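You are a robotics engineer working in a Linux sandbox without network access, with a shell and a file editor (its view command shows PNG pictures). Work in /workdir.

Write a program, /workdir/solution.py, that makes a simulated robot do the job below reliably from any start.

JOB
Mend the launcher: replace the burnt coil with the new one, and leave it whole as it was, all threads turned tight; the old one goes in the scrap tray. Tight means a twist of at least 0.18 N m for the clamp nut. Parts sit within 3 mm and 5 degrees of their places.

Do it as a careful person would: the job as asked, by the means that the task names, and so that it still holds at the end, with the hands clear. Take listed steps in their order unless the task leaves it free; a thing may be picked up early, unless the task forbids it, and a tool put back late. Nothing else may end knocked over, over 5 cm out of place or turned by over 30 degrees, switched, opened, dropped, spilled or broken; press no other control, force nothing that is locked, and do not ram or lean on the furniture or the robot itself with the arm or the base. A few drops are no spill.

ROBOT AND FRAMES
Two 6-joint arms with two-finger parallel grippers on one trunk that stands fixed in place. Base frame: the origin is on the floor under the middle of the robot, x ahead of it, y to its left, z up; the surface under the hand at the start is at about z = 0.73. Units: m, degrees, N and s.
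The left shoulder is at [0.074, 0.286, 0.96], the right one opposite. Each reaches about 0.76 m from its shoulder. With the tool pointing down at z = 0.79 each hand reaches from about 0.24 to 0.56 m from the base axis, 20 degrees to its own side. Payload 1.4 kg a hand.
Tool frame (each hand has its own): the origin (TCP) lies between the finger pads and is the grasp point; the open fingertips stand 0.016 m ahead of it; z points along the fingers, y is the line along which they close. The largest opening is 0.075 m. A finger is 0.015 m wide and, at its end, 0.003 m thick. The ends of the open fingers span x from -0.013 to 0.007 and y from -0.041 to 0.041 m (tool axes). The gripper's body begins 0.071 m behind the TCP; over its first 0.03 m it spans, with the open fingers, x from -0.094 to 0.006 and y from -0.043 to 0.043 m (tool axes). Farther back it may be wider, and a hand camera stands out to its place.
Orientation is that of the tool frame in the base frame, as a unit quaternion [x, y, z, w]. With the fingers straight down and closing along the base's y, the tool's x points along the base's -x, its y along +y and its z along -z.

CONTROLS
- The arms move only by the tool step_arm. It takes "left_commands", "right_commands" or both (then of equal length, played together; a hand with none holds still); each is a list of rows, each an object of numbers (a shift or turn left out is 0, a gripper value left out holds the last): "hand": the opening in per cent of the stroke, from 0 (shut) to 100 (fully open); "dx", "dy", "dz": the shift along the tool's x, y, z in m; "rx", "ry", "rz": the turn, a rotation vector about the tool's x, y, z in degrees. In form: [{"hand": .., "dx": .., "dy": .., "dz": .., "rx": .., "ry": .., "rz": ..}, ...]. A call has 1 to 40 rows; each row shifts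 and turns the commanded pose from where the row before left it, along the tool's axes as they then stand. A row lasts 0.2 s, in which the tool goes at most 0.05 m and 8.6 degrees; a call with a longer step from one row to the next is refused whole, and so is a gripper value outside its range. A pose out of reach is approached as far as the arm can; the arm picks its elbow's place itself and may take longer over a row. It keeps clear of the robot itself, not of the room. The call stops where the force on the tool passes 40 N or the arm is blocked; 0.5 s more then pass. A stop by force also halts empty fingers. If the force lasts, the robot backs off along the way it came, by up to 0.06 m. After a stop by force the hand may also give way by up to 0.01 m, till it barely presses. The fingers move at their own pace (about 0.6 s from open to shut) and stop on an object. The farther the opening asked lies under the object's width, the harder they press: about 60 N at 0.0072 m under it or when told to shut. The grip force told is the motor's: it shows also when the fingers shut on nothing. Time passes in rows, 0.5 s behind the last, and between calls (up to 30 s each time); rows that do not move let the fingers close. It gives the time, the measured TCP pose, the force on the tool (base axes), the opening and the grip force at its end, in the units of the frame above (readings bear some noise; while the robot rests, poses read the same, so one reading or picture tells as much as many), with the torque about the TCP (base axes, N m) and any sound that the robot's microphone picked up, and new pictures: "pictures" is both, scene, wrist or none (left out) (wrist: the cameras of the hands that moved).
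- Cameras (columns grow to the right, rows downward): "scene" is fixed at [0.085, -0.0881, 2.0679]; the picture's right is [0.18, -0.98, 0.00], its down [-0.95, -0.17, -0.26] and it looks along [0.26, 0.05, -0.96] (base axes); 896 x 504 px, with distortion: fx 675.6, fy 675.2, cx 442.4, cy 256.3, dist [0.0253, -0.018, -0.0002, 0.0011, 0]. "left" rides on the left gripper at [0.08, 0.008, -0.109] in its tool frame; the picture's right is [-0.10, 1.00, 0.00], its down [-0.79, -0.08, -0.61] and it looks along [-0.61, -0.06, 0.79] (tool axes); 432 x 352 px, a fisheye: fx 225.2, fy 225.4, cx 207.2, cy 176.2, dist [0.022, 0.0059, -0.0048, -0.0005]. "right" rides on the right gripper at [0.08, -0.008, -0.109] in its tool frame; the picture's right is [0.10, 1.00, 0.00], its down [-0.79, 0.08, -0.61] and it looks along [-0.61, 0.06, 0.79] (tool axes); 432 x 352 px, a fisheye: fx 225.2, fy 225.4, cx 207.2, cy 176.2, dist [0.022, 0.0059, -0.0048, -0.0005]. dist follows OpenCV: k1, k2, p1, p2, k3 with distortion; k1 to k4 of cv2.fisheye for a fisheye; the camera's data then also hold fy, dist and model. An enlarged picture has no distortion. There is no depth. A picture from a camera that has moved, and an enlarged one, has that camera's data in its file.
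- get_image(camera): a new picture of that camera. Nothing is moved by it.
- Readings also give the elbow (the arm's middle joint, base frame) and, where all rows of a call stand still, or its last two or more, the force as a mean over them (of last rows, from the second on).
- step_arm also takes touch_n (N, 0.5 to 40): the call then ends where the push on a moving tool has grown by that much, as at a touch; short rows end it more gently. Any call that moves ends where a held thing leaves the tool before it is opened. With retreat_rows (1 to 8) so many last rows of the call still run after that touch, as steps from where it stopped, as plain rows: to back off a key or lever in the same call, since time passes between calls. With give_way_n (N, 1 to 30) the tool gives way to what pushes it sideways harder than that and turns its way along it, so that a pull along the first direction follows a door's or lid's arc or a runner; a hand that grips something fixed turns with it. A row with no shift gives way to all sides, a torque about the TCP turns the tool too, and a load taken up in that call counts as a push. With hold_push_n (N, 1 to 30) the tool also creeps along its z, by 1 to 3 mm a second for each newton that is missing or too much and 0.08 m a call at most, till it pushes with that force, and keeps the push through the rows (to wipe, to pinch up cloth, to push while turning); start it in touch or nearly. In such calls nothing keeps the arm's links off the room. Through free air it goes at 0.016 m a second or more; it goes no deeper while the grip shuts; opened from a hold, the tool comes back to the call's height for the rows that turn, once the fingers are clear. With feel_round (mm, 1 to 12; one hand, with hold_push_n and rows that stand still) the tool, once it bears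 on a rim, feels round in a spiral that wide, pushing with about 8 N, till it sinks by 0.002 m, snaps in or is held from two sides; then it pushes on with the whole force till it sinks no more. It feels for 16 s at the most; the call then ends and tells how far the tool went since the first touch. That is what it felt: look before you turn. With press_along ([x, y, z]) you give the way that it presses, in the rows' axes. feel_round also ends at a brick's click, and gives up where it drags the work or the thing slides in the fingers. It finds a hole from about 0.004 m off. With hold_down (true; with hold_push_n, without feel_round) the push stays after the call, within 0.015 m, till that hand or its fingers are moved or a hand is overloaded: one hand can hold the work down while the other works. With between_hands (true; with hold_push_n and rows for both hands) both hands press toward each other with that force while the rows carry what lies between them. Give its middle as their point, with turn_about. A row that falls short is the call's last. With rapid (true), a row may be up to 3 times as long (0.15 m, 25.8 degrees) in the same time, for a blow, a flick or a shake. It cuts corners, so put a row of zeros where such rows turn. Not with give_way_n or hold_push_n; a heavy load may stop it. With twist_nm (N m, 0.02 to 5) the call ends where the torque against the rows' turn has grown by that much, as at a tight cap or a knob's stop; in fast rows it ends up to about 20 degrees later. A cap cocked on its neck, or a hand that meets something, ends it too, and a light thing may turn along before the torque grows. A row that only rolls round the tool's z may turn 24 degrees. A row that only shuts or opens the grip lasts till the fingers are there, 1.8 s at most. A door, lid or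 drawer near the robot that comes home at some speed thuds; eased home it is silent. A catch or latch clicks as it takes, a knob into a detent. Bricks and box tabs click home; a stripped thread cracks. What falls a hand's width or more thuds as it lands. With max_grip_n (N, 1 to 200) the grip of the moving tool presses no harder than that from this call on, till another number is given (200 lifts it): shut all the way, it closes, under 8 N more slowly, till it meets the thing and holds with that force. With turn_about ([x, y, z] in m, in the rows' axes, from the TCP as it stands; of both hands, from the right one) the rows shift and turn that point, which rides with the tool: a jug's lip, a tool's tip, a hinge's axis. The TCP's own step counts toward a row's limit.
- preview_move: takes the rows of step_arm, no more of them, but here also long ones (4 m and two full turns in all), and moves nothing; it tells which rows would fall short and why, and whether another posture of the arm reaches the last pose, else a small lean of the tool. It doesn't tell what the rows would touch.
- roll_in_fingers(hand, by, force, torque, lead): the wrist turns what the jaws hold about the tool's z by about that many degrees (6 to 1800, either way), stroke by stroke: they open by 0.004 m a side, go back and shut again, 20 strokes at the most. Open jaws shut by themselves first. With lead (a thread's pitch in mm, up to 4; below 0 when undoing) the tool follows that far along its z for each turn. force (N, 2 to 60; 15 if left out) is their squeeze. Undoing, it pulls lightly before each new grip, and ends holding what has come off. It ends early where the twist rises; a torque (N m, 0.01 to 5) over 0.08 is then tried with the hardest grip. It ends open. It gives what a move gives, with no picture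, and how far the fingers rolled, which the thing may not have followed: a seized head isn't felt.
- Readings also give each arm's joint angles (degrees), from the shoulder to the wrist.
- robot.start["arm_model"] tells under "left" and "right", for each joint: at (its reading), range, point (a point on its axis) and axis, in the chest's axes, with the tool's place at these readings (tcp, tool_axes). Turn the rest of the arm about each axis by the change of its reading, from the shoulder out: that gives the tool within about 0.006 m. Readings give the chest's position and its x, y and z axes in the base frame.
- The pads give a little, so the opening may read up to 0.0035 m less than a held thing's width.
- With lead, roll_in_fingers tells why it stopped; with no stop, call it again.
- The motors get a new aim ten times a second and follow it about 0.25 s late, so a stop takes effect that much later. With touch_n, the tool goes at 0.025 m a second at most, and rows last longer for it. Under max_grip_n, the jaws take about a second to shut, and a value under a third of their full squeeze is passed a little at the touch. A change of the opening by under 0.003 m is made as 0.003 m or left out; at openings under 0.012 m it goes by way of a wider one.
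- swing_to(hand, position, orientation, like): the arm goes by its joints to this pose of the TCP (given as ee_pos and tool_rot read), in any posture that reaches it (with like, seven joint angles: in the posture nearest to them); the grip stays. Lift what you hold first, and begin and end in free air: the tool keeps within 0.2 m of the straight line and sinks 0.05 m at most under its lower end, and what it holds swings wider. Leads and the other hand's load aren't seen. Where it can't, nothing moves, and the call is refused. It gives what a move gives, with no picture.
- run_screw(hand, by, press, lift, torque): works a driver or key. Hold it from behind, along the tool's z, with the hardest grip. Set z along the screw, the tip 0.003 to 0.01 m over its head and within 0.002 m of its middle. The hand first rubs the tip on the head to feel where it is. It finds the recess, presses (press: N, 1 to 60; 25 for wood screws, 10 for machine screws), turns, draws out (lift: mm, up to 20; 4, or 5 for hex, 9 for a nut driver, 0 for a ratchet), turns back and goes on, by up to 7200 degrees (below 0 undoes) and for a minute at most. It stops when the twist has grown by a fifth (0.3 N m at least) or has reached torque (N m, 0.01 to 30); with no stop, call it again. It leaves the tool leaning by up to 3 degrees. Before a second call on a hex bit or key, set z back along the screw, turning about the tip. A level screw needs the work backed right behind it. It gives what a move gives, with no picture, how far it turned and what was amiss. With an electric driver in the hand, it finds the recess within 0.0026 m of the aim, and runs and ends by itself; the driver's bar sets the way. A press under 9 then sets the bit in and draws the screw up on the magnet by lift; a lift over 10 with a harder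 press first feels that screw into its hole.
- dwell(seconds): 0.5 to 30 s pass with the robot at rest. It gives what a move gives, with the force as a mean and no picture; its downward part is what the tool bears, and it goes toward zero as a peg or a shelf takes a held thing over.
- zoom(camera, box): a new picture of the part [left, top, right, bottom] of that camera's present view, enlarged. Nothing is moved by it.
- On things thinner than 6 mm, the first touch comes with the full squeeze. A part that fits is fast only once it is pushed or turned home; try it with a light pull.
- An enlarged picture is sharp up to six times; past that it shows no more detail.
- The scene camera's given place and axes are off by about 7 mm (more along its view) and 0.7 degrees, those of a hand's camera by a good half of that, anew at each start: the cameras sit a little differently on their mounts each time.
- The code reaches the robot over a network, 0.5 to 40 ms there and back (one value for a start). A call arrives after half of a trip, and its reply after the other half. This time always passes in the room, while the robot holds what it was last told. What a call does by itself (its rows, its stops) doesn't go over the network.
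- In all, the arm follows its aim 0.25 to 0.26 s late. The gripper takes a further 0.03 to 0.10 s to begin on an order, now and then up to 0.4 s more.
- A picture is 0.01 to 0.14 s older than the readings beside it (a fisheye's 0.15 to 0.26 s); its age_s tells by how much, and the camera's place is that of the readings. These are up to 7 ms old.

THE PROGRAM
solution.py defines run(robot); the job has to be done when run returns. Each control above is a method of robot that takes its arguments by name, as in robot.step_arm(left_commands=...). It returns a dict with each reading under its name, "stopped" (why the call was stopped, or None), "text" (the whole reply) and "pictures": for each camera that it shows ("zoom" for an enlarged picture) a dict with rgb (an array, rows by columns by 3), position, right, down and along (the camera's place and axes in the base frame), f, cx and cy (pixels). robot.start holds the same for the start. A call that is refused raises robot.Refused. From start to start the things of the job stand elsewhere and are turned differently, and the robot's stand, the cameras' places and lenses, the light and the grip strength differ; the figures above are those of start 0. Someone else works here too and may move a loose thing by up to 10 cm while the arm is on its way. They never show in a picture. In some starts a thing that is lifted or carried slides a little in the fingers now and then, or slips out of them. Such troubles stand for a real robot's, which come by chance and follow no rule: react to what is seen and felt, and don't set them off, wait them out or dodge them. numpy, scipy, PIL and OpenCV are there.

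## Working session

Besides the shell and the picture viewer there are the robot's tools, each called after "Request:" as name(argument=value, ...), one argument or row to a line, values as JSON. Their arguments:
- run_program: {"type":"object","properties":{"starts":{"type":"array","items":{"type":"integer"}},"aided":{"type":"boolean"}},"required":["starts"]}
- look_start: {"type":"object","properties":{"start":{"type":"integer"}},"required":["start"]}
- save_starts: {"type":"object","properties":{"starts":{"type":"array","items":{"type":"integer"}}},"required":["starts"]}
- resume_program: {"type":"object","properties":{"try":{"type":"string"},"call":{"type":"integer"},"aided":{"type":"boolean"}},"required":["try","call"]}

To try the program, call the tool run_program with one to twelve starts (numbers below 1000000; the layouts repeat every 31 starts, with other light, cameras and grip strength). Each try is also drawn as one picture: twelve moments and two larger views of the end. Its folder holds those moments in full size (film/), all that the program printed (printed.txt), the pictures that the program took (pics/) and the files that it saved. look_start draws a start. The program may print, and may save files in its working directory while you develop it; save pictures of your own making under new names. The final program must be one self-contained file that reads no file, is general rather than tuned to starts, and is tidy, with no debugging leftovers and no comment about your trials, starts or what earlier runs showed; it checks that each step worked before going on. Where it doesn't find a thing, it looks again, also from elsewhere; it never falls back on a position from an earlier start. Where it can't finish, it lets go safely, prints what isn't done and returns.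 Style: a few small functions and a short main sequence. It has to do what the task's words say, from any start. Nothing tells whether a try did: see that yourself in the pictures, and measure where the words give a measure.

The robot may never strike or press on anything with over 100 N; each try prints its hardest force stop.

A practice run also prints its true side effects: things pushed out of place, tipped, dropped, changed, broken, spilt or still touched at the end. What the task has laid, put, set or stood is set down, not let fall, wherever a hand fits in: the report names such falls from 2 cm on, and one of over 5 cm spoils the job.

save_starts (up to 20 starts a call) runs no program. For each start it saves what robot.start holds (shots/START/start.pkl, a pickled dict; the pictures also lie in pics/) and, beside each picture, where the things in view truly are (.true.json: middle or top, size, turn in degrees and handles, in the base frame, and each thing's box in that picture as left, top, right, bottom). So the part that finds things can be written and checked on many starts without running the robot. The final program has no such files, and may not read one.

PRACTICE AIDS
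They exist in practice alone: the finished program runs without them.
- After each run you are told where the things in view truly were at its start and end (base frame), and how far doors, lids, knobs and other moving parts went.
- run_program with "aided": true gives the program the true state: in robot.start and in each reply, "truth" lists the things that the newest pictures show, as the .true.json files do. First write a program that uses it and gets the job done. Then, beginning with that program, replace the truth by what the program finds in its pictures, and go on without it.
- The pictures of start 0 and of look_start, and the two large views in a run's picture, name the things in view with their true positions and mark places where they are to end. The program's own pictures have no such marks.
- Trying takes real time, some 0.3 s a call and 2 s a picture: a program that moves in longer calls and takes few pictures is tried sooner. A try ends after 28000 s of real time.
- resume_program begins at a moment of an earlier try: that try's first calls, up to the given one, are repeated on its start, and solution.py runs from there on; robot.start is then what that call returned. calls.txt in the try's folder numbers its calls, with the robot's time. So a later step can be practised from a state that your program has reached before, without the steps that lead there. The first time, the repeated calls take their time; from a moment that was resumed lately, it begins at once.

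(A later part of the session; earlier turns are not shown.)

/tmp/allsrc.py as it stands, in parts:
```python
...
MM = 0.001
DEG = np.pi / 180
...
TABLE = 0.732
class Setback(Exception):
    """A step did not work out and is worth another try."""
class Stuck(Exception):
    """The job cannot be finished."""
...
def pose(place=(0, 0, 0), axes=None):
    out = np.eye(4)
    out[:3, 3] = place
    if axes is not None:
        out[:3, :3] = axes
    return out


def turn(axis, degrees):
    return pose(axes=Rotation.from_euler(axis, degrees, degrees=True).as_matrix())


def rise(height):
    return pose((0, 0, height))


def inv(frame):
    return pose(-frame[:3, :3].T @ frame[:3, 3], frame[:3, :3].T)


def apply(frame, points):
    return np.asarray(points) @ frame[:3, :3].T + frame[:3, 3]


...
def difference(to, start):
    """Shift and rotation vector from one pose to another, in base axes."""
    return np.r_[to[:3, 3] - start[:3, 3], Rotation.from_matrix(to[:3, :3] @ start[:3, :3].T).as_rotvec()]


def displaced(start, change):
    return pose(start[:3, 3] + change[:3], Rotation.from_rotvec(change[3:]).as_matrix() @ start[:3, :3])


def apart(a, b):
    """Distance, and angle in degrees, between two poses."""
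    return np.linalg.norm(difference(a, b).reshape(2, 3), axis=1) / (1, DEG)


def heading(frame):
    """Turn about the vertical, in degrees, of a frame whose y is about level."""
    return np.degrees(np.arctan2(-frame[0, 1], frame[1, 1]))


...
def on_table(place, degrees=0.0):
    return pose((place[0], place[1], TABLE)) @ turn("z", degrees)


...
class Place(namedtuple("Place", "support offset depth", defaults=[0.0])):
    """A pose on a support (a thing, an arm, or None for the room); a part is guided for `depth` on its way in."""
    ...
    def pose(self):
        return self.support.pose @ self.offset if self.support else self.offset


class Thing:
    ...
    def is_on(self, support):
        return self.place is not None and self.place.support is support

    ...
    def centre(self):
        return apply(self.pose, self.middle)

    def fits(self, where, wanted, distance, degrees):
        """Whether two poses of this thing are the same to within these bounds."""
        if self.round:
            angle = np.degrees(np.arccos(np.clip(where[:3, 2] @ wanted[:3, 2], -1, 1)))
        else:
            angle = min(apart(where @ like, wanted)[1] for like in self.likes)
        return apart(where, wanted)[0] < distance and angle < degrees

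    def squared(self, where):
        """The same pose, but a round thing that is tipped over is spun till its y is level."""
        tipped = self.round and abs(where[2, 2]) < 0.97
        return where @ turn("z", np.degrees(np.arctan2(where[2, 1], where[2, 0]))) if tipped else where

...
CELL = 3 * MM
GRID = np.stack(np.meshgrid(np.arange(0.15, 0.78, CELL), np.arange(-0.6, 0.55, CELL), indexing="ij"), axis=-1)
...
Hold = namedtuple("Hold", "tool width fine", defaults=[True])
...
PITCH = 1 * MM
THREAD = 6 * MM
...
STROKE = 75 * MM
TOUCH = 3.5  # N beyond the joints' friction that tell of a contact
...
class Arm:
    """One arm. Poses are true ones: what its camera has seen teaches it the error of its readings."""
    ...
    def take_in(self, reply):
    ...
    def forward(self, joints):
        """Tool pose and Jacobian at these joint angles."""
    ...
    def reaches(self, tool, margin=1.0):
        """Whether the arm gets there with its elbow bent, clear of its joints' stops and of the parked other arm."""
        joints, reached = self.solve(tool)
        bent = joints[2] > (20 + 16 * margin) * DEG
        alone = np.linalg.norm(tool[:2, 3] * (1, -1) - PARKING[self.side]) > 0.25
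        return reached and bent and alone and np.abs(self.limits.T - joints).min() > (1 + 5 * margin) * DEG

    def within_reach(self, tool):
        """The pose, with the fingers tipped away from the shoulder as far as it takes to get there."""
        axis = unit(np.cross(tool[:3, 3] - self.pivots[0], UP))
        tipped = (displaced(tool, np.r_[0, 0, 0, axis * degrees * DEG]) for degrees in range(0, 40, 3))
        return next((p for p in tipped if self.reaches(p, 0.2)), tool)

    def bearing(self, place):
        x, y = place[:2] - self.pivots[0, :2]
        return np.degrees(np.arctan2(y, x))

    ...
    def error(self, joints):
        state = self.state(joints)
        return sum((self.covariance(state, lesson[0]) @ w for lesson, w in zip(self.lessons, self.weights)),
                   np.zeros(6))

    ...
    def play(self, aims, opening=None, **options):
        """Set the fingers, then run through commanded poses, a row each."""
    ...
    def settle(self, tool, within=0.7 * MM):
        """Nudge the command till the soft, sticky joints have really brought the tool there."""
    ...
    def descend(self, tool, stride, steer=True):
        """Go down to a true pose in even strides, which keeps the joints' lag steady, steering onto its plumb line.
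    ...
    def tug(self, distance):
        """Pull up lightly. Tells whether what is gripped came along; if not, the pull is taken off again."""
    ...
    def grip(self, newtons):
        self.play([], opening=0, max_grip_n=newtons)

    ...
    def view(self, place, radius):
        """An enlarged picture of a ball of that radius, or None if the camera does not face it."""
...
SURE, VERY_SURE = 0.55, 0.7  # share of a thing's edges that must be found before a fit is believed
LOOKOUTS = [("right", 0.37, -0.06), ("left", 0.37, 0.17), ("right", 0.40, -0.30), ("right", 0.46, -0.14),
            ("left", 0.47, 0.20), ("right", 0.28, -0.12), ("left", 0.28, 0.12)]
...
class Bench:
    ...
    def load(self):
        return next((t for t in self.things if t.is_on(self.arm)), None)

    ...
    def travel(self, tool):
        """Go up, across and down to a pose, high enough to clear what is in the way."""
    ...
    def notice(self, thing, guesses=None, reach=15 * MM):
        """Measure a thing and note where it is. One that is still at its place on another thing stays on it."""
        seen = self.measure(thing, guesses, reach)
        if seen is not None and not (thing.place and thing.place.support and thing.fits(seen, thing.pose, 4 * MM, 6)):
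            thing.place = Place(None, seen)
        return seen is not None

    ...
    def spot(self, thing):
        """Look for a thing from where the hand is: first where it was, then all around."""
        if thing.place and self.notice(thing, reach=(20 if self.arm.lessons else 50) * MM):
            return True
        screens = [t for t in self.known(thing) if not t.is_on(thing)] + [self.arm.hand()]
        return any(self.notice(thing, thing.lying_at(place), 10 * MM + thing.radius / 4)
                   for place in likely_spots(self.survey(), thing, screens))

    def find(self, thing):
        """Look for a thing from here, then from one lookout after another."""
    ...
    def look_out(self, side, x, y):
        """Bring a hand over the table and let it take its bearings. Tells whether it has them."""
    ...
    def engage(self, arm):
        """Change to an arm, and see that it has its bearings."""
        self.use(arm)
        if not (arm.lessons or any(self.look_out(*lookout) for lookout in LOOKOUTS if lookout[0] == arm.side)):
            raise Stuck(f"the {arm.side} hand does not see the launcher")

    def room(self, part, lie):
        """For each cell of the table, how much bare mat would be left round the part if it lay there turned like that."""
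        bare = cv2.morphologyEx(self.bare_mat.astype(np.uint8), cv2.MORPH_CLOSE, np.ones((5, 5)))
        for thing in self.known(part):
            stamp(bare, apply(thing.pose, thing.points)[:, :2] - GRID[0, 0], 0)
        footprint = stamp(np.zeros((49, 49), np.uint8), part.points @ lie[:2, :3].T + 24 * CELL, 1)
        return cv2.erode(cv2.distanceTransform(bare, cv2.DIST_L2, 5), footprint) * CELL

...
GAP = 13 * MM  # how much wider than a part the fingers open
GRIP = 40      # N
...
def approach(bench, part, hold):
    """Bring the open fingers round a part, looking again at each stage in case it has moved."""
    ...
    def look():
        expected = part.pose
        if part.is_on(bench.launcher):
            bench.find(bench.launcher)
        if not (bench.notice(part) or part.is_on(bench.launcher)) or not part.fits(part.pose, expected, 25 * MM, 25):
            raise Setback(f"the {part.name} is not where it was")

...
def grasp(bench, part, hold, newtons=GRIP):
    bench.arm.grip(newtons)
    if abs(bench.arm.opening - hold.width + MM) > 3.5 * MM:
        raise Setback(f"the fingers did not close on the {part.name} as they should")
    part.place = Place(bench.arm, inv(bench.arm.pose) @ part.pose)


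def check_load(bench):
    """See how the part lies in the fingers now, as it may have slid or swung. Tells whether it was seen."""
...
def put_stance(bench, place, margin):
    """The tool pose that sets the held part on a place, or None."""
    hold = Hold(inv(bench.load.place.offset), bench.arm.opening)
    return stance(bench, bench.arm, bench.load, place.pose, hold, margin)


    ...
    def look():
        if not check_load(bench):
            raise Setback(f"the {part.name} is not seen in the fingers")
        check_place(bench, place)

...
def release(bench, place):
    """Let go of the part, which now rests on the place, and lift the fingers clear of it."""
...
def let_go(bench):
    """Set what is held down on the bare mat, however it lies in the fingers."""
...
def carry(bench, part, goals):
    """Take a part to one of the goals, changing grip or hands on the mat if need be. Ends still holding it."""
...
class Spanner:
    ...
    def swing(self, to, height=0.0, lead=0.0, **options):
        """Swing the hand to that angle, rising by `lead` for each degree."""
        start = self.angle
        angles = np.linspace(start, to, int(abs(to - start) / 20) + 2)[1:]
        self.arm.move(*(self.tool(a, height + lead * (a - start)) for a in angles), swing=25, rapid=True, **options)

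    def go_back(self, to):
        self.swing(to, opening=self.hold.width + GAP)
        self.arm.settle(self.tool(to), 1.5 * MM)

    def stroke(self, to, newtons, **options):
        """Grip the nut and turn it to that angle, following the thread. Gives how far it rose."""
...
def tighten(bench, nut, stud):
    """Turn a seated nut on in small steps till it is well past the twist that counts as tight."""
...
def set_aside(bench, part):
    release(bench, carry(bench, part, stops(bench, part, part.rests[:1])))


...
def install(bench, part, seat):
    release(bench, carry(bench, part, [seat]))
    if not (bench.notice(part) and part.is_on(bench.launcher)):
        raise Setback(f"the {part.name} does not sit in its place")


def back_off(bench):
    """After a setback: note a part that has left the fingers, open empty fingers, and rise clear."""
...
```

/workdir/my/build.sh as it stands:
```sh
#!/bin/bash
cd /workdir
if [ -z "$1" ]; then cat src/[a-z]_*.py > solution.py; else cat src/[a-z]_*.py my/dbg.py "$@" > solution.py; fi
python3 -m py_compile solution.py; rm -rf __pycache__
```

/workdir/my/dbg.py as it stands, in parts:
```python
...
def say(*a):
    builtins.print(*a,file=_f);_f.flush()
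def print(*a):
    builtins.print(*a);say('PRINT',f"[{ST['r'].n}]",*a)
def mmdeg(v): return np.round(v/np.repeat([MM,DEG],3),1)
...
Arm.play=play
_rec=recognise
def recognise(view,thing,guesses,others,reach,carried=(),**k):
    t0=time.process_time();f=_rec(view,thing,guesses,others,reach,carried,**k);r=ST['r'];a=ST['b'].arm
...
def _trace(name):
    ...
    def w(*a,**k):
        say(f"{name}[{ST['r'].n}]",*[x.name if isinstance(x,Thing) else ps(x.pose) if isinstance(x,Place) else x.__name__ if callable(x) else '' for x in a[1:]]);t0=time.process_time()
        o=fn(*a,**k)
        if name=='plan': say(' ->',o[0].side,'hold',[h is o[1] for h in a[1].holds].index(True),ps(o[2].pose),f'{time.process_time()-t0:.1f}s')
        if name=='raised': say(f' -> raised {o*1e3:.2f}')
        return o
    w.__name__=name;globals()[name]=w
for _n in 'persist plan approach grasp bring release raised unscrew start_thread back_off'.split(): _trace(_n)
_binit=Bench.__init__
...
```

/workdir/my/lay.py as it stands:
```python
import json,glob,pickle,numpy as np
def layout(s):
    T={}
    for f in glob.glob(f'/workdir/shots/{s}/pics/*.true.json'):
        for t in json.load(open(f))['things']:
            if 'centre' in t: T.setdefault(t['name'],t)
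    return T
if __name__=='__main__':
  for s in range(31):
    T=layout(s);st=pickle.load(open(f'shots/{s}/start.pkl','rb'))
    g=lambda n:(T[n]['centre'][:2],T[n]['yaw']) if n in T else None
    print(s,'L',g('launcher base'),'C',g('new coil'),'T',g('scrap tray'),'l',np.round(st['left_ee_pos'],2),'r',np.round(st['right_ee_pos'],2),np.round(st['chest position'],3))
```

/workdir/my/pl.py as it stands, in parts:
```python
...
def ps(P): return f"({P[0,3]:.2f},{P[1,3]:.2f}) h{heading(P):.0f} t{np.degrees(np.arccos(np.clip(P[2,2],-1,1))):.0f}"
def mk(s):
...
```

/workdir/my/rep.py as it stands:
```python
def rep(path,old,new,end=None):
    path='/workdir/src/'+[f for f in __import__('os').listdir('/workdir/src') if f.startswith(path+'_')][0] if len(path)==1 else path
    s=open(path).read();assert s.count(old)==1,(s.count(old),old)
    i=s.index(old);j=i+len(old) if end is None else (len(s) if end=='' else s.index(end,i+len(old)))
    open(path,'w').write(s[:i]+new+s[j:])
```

```bash
cd /workdir; mkdir -p old/v016; cp src/*.py old/v016/; cd my; cat > /tmp/e1.py <<'E'
from rep import rep
# ---- vision
rep('a','np.arange(0.15, 0.78, CELL)','np.arange(0.15, 0.69, CELL)')
# ---- arm
rep('c','''    def solve(self, tool):''','''    def inverse(self, reading, joints):
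        """Joint angles, sought from the given ones, at which the tool's pose reads so; and whether they reach it."""
        for _ in range(15):
            now, jacobian = self.forward(joints)
            miss = difference(reading, now)
            if np.abs(miss).max() < 0.5 * MM:
                return joints, True
            step = np.linalg.solve(jacobian.T @ jacobian + 1e-4 * np.eye(6), jacobian.T @ miss)
            joints = np.clip(joints + step / max(1, np.abs(step).max() / 0.6), *self.limits.T)
        return joints, False

    def solve(self, tool):
        """Joint angles for a true tool pose, and whether they reach it."""
        joints, _ = self.inverse(displaced(tool, difference(self.read, self.pose)), np.radians([0, 40, 90, 30, 90, 0]))
        return self.inverse(displaced(tool, -self.error(joints)), joints)

''','    def reaches(')
rep('c','self.reaches(p, 0.2)), tool)','self.reaches(p, 0.5)), tool)')
rep('c','''            reply = self.robot.step_arm(**{f"{self.side}_commands": rows}, **options)''','''            self.heed(self.robot.step_arm(**{f"{self.side}_commands": rows}, **options))

    def heed(self, reply):
        """Take in the reply to a move, which may have been cut short."""
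        self.take_in(reply)
        trouble = reply["stopped"] or ("out of reach" in reply["text"] and "out of reach")
        if trouble:
            self.aim = self.read
            raise Setback(f"the {self.side} arm: {trouble.split(';')[0]}")

    def restate(self):
        """Give the commanded pose anew as a whole, since the small errors of the rows add up."""
        if self.reaches(self.pose, 0):
            with contextlib.suppress(self.robot.Refused):
                self.heed(self.robot.swing_to(
                    hand=self.side, position=self.aim[:3, 3].tolist(),
                    orientation=Rotation.from_matrix(self.aim[:3, :3]).as_quat().tolist(),
                    like=np.insert(np.degrees(self.joints), 2, 0).tolist()))

    def move(self, *tools, pace=30 * MM, swing=8.0, **options):
        """Go in straight lines through true poses, at most `pace` and `swing` degrees a row, and 8 at the elbow."""
        aims, elbow = [self.aim], self.joints[2]
        for tool in tools:
            joints, _ = self.solve(tool)
            start, end = aims[-1], displaced(tool, -self.error(joints))
            rows = int(max(*apart(end, start) / (pace, swing), abs(joints[2] - elbow) / (8 * DEG))) + 1
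            aims += [displaced(start, difference(end, start) * (i + 1) / rows) for i in range(rows)]
            elbow = joints[2]
        self.play(aims[1:], **options)

    def lift(self, height, **options):
        self.move(rise(height) @ self.pose, pace=8 * MM, **options)

''','    def settle(')
rep('c','''    def tug(self, distance):''','''    def tug(self, newtons):
        """Pull up no harder than that. Tells whether what is gripped came along; if not, the pull is taken off."""
        aim, start = self.aim, self.read
        for count in range(1, 16):
            self.play([rise(1.5 * MM * count) @ aim])
            if self.force[2] < -newtons:
                break
            if (self.read - start)[2, 3] > 9 * MM:
                return True
        self.play([aim])
        return False

''','    def grip(')
# ---- bench
rep('d','SURE, VERY_SURE = 0.55, 0.7 ','SURE, VERY_SURE = 0.55, 0.64 ')
rep('d','''        arm.move(*map(arm.within_reach, path), tool)
''','''        arm.move(*map(arm.within_reach, path), tool)
        arm.restate()
''')
rep('d','''            return thing.pose
        return thing.squared(found.pose)
''','''            return thing.pose
        if thing is self.tray:
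            eye, sight = view.pose[:3, 3], (found.pose - view.pose)[:3, 3]
            return on_table(eye + sight * (TABLE - eye[2]) / sight[2], heading(found.pose))
        return thing.squared(found.pose)
''')
rep('d','''    def survey(self):''','''    def confirm(self, thing):
        """Look at a thing again from here; someone may have moved it."""
        expected = thing.pose
        if not (self.notice(thing) and thing.fits(thing.pose, expected, 25 * MM, 20)):
            raise Setback(f"the {thing.name} is not where it was")

    def survey(self):''')
rep('d','''    def find(self, thing):''','''    def find(self, thing):
        """See that a thing is still in its place, or look for it from one lookout after another, the nearest first."""
        lookouts = [lookout for lookout in LOOKOUTS if not self.load or lookout[0] == self.arm.side]
        if thing.place:
            if self.arm.lessons and self.notice(thing, reach=20 * MM):
                return
            lookouts.sort(key=lambda lookout: np.linalg.norm(thing.centre[:2] - lookout[1:] - (0.08, 0))
                          + 0.15 * (lookout[0] != self.arm.side))
        if not any(self.look_out(*lookout) and self.spot(thing) for lookout in lookouts):
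            raise Setback(f"the {thing.name} is nowhere to be seen")

''','    def look_out(')
rep('d','raise Stuck(f"the {arm.side} hand does not see the launcher")','raise Setback(f"the {arm.side} hand does not see the launcher")')
# ---- handling
rep('e','''        expected = part.pose
        if part.is_on(bench.launcher):''','''        if part.is_on(bench.launcher):
            bench.confirm(bench.launcher)
            bench.notice(part)
        else:
            bench.confirm(part)

''','    bench.travel(tool(45 * MM))')
rep('e','''    bench.arm.grip(newtons)
    if abs(bench.arm.opening - hold.width + MM) > 3.5 * MM:''','''    """Close the fingers on a part and lift it a little, with no more pull than its weight takes."""
    arm = bench.arm
    part.place = Place(None, part.pose)
    arm.grip(GRIP)
    if abs(arm.opening - hold.width + MM) > 3.5 * MM:
        raise Setback(f"the fingers did not close on the {part.name} as they should")
    if not pull_off(bench, part, 7):
        raise Setback(f"the {part.name} does not come up")


def pull_off(bench, part, newtons):
    """Tells whether the gripped part has come up under that pull; it is then held."""
    arm, place = bench.arm, part.place
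    part.place = Place(arm, inv(arm.pose) @ part.pose)
    if arm.tug(newtons):
        arm.lift(12 * MM, opening=0, max_grip_n=GRIP)
    else:
        part.place = place
    return part.is_on(arm)


''','def check_load(')
rep('e','def grasp(bench, part, hold, newtons=GRIP):','def grasp(bench, part, hold):')
rep('e','''    part, expected = bench.load, place.pose
    if place.support:''','''    if place.support:
        return bench.confirm(place.support)
    bench.survey()
    if bench.room(bench.load, place.pose).ravel()[np.linalg.norm(GRID - place.pose[:2, 3], axis=-1).argmin()] < 10 * MM:
        raise Setback(f"the place for the {bench.load.name} is no longer free")


''','def put_stance(')
rep('e','''    if place.depth:
        arm.move(tool(28 * MM), tool(14 * MM), pace=8 * MM)''','''    arm.move(tool(26 * MM), pace=8 * MM)
    if place.depth:
        arm.descend(tool(9 * MM), 2.5 * MM)
        look()
        borne = arm.descend(tool(-MM), 1.5 * MM) or arm.descend(tool(-place.depth - 5 * MM), 1.5 * MM, steer=False)
        look()
    else:
        borne = arm.descend(tool(-20 * MM), 2 * MM)
''','    if not (borne and')
rep('e','''    arm.play([], opening=arm.opening + GAP)
    arm.move(rise(25 * MM) @ arm.pose, pace=12 * MM)
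''','''    arm.play([], opening=arm.opening + GAP)
    arm.lift(25 * MM)
''')
rep('e','''    grasp(bench, part, hold)
    arm.move(rise(20 * MM) @ arm.pose, pace=5 * MM)
''','''    grasp(bench, part, hold)
''')
rep('e','''    for _ in range(7):
        places =''','''    if bench.load and goals[0].support:
        bench.find(goals[0].support)
    for _ in range(7):
        places =''')
rep('e','''def raised(bench, nut, stud):''','''def on_stud(nut, stud):
    """Whether the nut, as last seen, is on this stud; if so, it is noted there."""
    x, y, z = apply(inv(stud.pose), nut.centre)
    if np.hypot(x, y) < 4 * MM and abs(z + THREAD / 2) < 8 * MM:
        nut.place = Place(stud.support, rise(z) @ stud.offset)
    return nut.is_on(stud.support)


def raised(bench, nut, stud):
    """Look how far the nut stands over its seat."""
    bench.confirm(bench.launcher)
    nut.place = Place(None, nut.pose)
    if not (bench.notice(nut, reach=10 * MM) and on_stud(nut, stud)):
        raise Setback("the clamp nut is not seen on its stud")
    return THREAD + (nut.pose - stud.pose)[2, 3]


class Spanner:
    """A hand around a nut on its stud; it swings about the stud as far as the arm goes."""

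    def __init__(self, bench, arm, nut, hold):
        self.bench, self.arm, self.nut, self.hold = bench, arm, nut, hold
        middle = arm.bearing(nut.centre)
        self.first, self.last = (middle + 5 * way * sum(1 for _ in itertools.takewhile(
            self.is_free, middle + way * np.arange(5, 101, 5))) for way in (-1, 1))

''','    @property\n    def angle')
rep('e','''        self.swing(to, opening=self.hold.width + GAP)
''','''        self.swing(to, opening=self.hold.width + GAP)
        self.arm.restate()
''')
rep('e','''    def stroke(self, to, newtons, **options):''','''    def stroke(self, to, newtons, push=MM):
        """Grip the nut and turn it to that angle, following the thread with a slight push. Gives how far it rose."""
        start = self.angle
        self.swing(to, -push, PITCH / 360, opening=0, max_grip_n=newtons)
        if abs(self.arm.opening - self.hold.width) > 4 * MM:
            self.nut.place = Place(None, self.nut.pose)
            raise Setback("the fingers have lost the clamp nut")
        risen = (self.angle - start) * PITCH / 360
        self.nut.place = Place(self.bench.launcher, rise(risen) @ self.nut.place.offset)
        return risen


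def reach_for_nut(bench, nut):
    """Bring the open fingers round a nut on its stud, having first learnt the arm's errors over the swing."""
    bench.find(bench.launcher)
    best = max((Spanner(bench, arm, nut, hold) for arm in bench.arms.values() for hold in nut.holds if hold.fine),
               key=lambda spanner: min(spanner.last - spanner.first, 120))
    if best.last - best.first < 40:
        raise Setback("no hand can turn the clamp nut where it is")
    bench.engage(best.arm)
    for angle in (best.first + 10, best.last - 10):
        bench.travel(best.tool(angle, 25 * MM))
        bench.confirm(bench.launcher)
    approach(bench, nut, best.hold)
    return Spanner(bench, best.arm, nut, best.hold)


def unscrew(bench, nut, stud):
    """Turn a nut up its stud till a light pull lifts it off. Ends holding it."""
    spanner = reach_for_nut(bench, nut)
    for count in range(40):
        spanner.go_back(spanner.first)
        if count % 3 == 0:
            height = raised(bench, nut, stud)
        height += spanner.stroke(spanner.last, GRIP if height < MM else 25)
        if height > THREAD - 0.3 * MM and pull_off(bench, nut, 1 + TOUCH):
            return
    raise Setback("the clamp nut does not come off")


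def start_thread(bench, nut, stud):
    """Set the nut on its stud and turn it into the thread under a light push."""
    carry(bench, nut, [stud])
    arm = bench.arm
    nut.place = Place(bench.launcher, pose(apply(inv(bench.launcher.pose), nut.centre)))
    hold = Hold(inv(pose(nut.centre) @ turn("z", heading(arm.pose))) @ arm.pose, arm.opening)
    spanner = Spanner(bench, arm, nut, hold)
    spanner.stroke(spanner.first, 25, push=3 * MM)
    arm.lift(25 * MM, opening=hold.width + GAP)


def run_down(bench, nut, stud):
    """Screw a nut on till it bears on the bridge. The light grip would slip before anything is strained."""
    spanner = reach_for_nut(bench, nut)
    for count in range(40):
        stiff = count > 0 and bench.arm.moment[2] > 0.17
        spanner.go_back(spanner.last)
        if count % 3 == 0 or stiff:
            height = raised(bench, nut, stud)
        if stiff and height < 1 * MM:
            return bench.arm.lift(25 * MM)
        height += spanner.stroke(spanner.first, 25, push=2 * MM if height > THREAD - MM else MM)
    raise Setback("the clamp nut does not run down its thread")


''','def tighten(')
rep('e','return arm.move(rise(25 * MM) @ arm.pose, pace=12 * MM)','return arm.lift(25 * MM)')
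# ---- job
rep('f','''def take_off(bench, nut, stud):''','''def is_threaded(bench, nut, stud):
    if not nut.place.support:
        bench.find(nut)
    return not bench.load and on_stud(nut, stud)


def take_off(bench, nut, stud):
    if is_threaded(bench, nut, stud):
        unscrew(bench, nut, stud)
    set_aside(bench, nut)


def screw_on(bench, nut, stud):
    if not is_threaded(bench, nut, stud):
        start_thread(bench, nut, stud)
    run_down(bench, nut, stud)


def scrap(bench, part):
    tray = bench.tray

    def is_in_tray():
        return not bench.load and all(np.abs(apply(inv(tray.pose), part.centre)) < np.multiply((45, 35, 42), MM))

    if not is_in_tray():
        floor = [inv(tray.pose) @ pose(tray.pose[:3, 3]) @ turn("z", degrees) @ pose((x, 0, 4 * MM))
                 for x in (0, -10 * MM) for degrees in (20, 45, -10, -45, 80)]
        release(bench, carry(bench, part, [Place(tray, spot @ part.rests[0]) for spot in floor]))
    bench.find(part)
    if not is_in_tray():
        raise Setback(f"the {part.name} does not lie in the scrap tray")


''','def install(')
rep('f','''    arm.move(rise(25 * MM) @ arm.pose, pace=8 * MM, opening=None if bench.load else min(arm.opening + GAP, STROKE))
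''','''    arm.move(arm.within_reach(rise(25 * MM) @ arm.pose), pace=8 * MM,
             opening=None if bench.load else min(arm.opening + GAP, STROKE))
''')
rep('f','''    """Do a step, taking it up''','''    """Do a step, taking it up again from where things stand after each setback, every other time with a new grip."""
    for attempt in range(8):
        try:
            return step(bench, *things)
        except Setback as setback:
            print(f"Trying again: {setback}.")
            with contextlib.suppress(Setback):
                back_off(bench)
                if bench.load and attempt % 2:
                    let_go(bench)
''','    raise Stuck("it failed')
rep('f','far clamp nut", run_down','far clamp nut", screw_on')
rep('f','near clamp nut", run_down','near clamp nut", screw_on')
E
PYTHONPATH=. python3 /tmp/e1.py && cat ld.py && python3 pl.py 2>&1 | cut -c1-220
```

```text
# loads the concatenated sources into the caller's namespace: from ld import *
import os;os.environ["OMP_NUM_THREADS"]=os.environ["OPENBLAS_NUM_THREADS"]="1"
import glob,pickle,sys,time,json,os
sys.path.insert(0,'/workdir/my')
_src=''.join(open(f).read() for f in sorted(glob.glob('/workdir/src/[a-z]_*.py')))
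open('/tmp/allsrc.py','w').write(_src)
exec(compile(_src,'/tmp/allsrc.py','exec'))
np.set_printoptions(precision=2,suppress=True,linewidth=200)
def V(e): c=e['c'];return View(c['rgb'],c['f'],(c['cx'],c['cy']),e['pose'])
def draw(v,traced,things,k=2,txt=''):
    im=cv2.resize(v.rgb[...,::-1].astype(np.uint8),None,fx=k,fy=k,interpolation=cv2.INTER_CUBIC)
    for t in traced:
        P,a,c=outline(v,t,[o for o in things if o is not t])
        if len(P):
            uv=v.project(P);m,w=find_edges(v,uv,a,c,2)
            for p,mm,ww in zip(uv,m,w):
                cv2.circle(im,tuple(np.round(((p+.5)*k-.5)*16).astype(int).tolist()),int(10*k),(0,255,0) if abs(mm)<1 and ww>.1 else (255,0,255),-1,cv2.LINE_AA,4)
    cv2.putText(im,txt,(4,16),0,.5,(0,0,0),3);cv2.putText(im,txt,(4,16),0,.5,(0,255,255),1)
    return im
def montage(ims,cols,out='/workdir/my/a.jpg'):
    H=max(i.shape[0] for i in ims);W=max(i.shape[1] for i in ims);P=[]
    for i in ims:
        p=np.zeros((H,W,3),np.uint8);p[:i.shape[0],:i.shape[1]]=i;P.append(p)
    while len(P)%cols:P.append(P[0]*0)
    cv2.imwrite(out,np.vstack([np.hstack(P[i:i+cols]) for i in range(0,len(P),cols)]),[1,92])
def tw(T): return to_twist(T)/np.repeat([MM,DEG],3)
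def mmdeg(v): return np.round(v/np.repeat([MM,DEG],3),1)
class Fake:
    def __init__(s,k): s.start=pickle.load(open(f'/workdir/shots/{k}/start.pkl','rb'))
0 (0.46,-0.17) r0>(0.34,-0.20) h-0 | r0>(0.34,-0.14) h-0 | r0>(0.39,-0.35) h-0 | r0>G | l0>(0.34,0.00) h-0 r0>G | r0>G | r0>G | r0>G 3s
1 (0.51,-0.07) r0>(0.39,-0.10) h-0 | r0>(0.39,-0.16) h-0 | r0>(0.44,-0.25) h-0 | r0>G | r0>G | r0>G | r0>G | r0>G 1s
2 (0.46,-0.17) r0>(0.34,-0.20) h-0 | r0>(0.34,-0.26) h-0 | r0>(0.39,-0.35) h-0 | r0>G | r0>G | r0>G | r0>G | r0>G 1s
3 (0.51,-0.17) r0>(0.40,-0.17) h-0 | r0>(0.38,-0.11) h-0 | r0>(0.44,-0.35) h-0 | r2>G | r0>G | r0>G | r0>G | r0>G 1s
4 (0.46,-0.02) r0>(0.34,-0.05) h-0 | r0>(0.34,0.01) h-0 | r0>(0.39,-0.20) h-0 | r0>G | l0>G | r0>G | r0>G | r0>G 1s
5 (0.56,-0.22) r0>(0.44,-0.30) h-0 | r0>(0.45,-0.16) h-0 | r0>(0.49,-0.40) h-0 | r0>G | r0>G | r0>G | r0>G | r0>G 1s
6 (0.51,-0.17) r0>(0.38,-0.13) h-0 | r0>(0.38,-0.27) h-0 | r0>(0.44,-0.35) h-0 | r0>G | r0>G | r0>G | r0>G | r0>G 1s
7 (0.46,-0.12) r0>(0.35,-0.19) h-0 | r0>(0.34,-0.25) h-0 | r0>(0.39,-0.31) h-0 | r0>G | r0>G | r0>G | r0>G | r0>G 1s
8 (0.51,-0.07) r0>(0.39,-0.10) h-0 | r0>(0.39,-0.16) h-0 | r0>(0.44,-0.25) h-0 | r0>G | r2>G | r0>G | r0>G | r0>G 1s
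9 (0.46,-0.17) r0>(0.34,-0.20) h-0 | r0>(0.34,-0.14) h-0 | r0>(0.39,-0.35) h-0 | r0>G | r0>G | r0>G | r0>G | r0>G 1s
10 (0.46,-0.07) r0>(0.34,-0.10) h-0 | r0>(0.34,-0.16) h-0 | r0>(0.39,-0.25) h-0 | r4>G | r3>G | r0>G | r0>G | r0>G 2s
11 (0.51,-0.22) r0>(0.39,-0.25) h-0 | r0>(0.39,-0.31) h-0 | r0>(0.44,-0.40) h-0 | r0>G | r0>G | r0>G | r0>G | r0>G 1s
12 (0.51,-0.22) r0>(0.39,-0.25) h-0 | r0>(0.39,-0.31) h-0 | r0>(0.44,-0.40) h-0 | r0>G | r0>G | r0>G | r0>G | r0>G 1s
13 (0.46,-0.12) r0>(0.34,-0.15) h-0 | r0>(0.34,-0.21) h-0 | r0>(0.39,-0.30) h-0 | r0>G | r0>G | r0>G | r0>G | r0>G 1s
14 (0.46,-0.12) r0>(0.34,-0.15) h-0 | r0>(0.34,-0.21) h-0 | r0>(0.39,-0.30) h-0 | r4>G | r0>G | r0>G | r0>G | r0>G 2s
15 (0.51,-0.07) r0>(0.40,-0.12) h-0 | r0>(0.39,-0.18) h-0 | r0>(0.44,-0.25) h-0 | r0>G | l5>(0.35,0.11) h-0 r0>G | r0>G | r0>G | r0>G 3s
16 (0.46,-0.12) r0>(0.34,-0.15) h-0 | r0>(0.34,-0.21) h-0 | r0>(0.39,-0.30) h-0 | r2>G | r0>G | r0>G | r0>G | r0>G 2s
17 (0.46,-0.22) r0>(0.34,-0.25) h-0 | r0>(0.34,-0.31) h-0 | r0>(0.39,-0.40) h-0 | r0>G | r0>G | r0>G | r0>G | r0>G 1s
18 (0.46,-0.22) r0>(0.34,-0.25) h-0 | r0>(0.34,-0.31) h-0 | r0>(0.39,-0.40) h-0 | r0>G | r0>G | r0>G | r0>G | r0>G 1s
19 (0.46,-0.07) r0>(0.34,-0.10) h-0 | r0>(0.34,-0.16) h-0 | r0>(0.39,-0.25) h-0 | r0>G | l0>G | r0>G | r0>G | r0>G 1s
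20 (0.51,-0.17) r0>(0.39,-0.20) h-0 | r0>(0.39,-0.14) h-0 | r0>(0.44,-0.35) h-0 | r0>G | r1>G | r0>G | r0>G | r0>G 1s
21 (0.46,-0.07) r0>(0.34,-0.10) h-0 | r0>(0.34,-0.16) h-0 | r0>(0.39,-0.25) h-0 | r0>G | r0>G | r0>G | r0>G | r0>G 1s
22 (0.51,-0.17) r0>(0.39,-0.20) h-0 | r0>(0.39,-0.14) h-0 | r0>(0.44,-0.35) h-0 | r0>G | r0>G | r0>G | r0>G | r0>G 1s
23 (0.51,-0.22) r0>(0.39,-0.25) h-0 | r0>(0.39,-0.31) h-0 | r0>(0.44,-0.40) h-0 | r0>G | r3>G | r0>G | r0>G | r0>G 1s
24 (0.46,-0.02) r0>(0.34,-0.05) h-0 | r0>(0.34,0.01) h-0 | r0>(0.39,-0.20) h-0 | r4>G | r2>G | r0>G | r0>G | r0>G 2s
25 (0.51,-0.17) r0>(0.39,-0.20) h-0 | r0>(0.39,-0.14) h-0 | r0>(0.44,-0.35) h-0 | r0>G | r0>G | r0>G | r0>G | r0>G 1s
26 (0.46,-0.12) r0>(0.34,-0.15) h-0 | r0>(0.34,-0.21) h-0 | r0>(0.39,-0.30) h-0 | r0>G | r0>G | r0>G | r0>G | r0>G 1s
27 (0.51,-0.07) r0>(0.39,-0.10) h-0 | r0>(0.39,-0.16) h-0 | r0>(0.44,-0.25) h-0 | r4>G | l2>G | r0>G | r0>G | r0>G 2s
28 (0.46,-0.12) r0>(0.34,-0.15) h-0 | r0>(0.34,-0.21) h-0 | r0>(0.39,-0.30) h-0 | r0>G | r0>G | r0>G | r0>G | r0>G 1s
29 (0.46,-0.12) r0>(0.34,-0.19) h-0 | r0>(0.34,-0.25) h-0 | r0>(0.39,-0.31) h-0 | r0>G | r0>G | r0>G | r0>G | r0>G 1s
30 (0.46,-0.12) r0>(0.34,-0.21) h-0 | r0>(0.35,-0.07) h-0 | r0>(0.39,-0.30) h-0 | r0>G | r0>G | r0>G | r0>G | r0>G 1s
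```

```bash
cd /workdir/my; cat > sp.py <<'E'
from pl import *
done=set()
for s in range(31):
    b=mk(s);k=ps(b.launcher.pose)[:12]
    if k in done: continue
    done.add(k);t0=time.time()
    for n in b.nuts:
        print(s,k,' | '.join(' '.join(f"{sp.last-sp.first:3.0f}" for sp in [Spanner(b,a,n,h) for h in n.holds if h.fine]) for a in b.arms.values()),f'{time.time()-t0:.1f}')
E
python3 sp.py
```

```text
0 (0.46,-0.17) 180 180 180 180 175 180 |   0   0  80   0 105   0 1.0
0 (0.46,-0.17) 185 185 185 185 180   0 |   0   0   0   0  10   0 1.7
1 (0.51,-0.07) 175 175 175 175 170   0 | 120   0 125   0 130   0 0.9
1 (0.51,-0.07) 120   0 140   0 140   0 |   0   0   0   0  70   0 1.4
3 (0.51,-0.17) 185 185 185 185 180 185 |   0   0   0   0  70   0 0.9
3 (0.51,-0.17) 180 185 170   0 170   0 |   0   0   0   0   0   0 1.6
4 (0.46,-0.02) 165 165 165 165 160 165 | 160 160 160 160 155   0 1.2
4 (0.46,-0.02) 145 120 150   0 150   0 | 110   0 130   0 135   0 2.0
5 (0.56,-0.22) 195 195 195 195 190   0 |   0   0   0   0   0   0 0.8
5 (0.56,-0.22) 110   0 130   0 140   0 |   0   0   0   0   0   0 1.2
7 (0.46,-0.12) 175 175 175 175 170 175 | 110   0 120   0 125   0 1.0
7 (0.46,-0.12) 180 180 180 180 175   0 |   0   0  30   0  80   0 1.8
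10 (0.46,-0.07) 170 170 170 170 165 170 | 145 155 140   0 140   0 1.2
10 (0.46,-0.07) 170 175 165   0 165   0 |  30   0 100   0 110   0 1.8
11 (0.51,-0.22) 190 190 190 190 185 190 |   0   0   0   0   0   0 0.8
11 (0.51,-0.22) 190 195 180   0 180   0 |   0   0   0   0   0   0 1.4
17 (0.46,-0.22) 190 190 185 190 185 190 |   0   0   0   0  60   0 0.9
17 (0.46,-0.22) 190 190 190 190 185   0 |   0   0   0   0   0   0 1.6
```

```bash
cd /workdir; cat > /tmp/e2.py <<'E'
from rep import rep
rep('/workdir/my/dbg.py','''_rec=recognise
''','''_rs=Arm.restate
def restate(self):
    p=self.read;n=self.robot.n;_rs(self);say(f"   [{self.robot.n}] sync moved={mmdeg(difference(self.read,p))[:3]} lag={mmdeg(difference(self.read,self.aim))[:3]}"+(' SKIPPED' if n==self.robot.n else ''))
Arm.restate=restate
_rec=recognise
''')
rep('/workdir/my/dbg.py','start_thread back_off','start_thread back_off let_go reach_for_nut')
rep('/workdir/my/dbg.py','''        if name=='raised':''','''        if name=='reach_for_nut': say(' -> spanner',o.arm.side,'hold',[h is o.hold for h in o.nut.holds].index(True),f'{o.first:.0f} {o.last:.0f}')
        if name=='raised':''')
E
PYTHONPATH=my python3 /tmp/e2.py; my/build.sh my/none.py
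```

```text
(no output)
```

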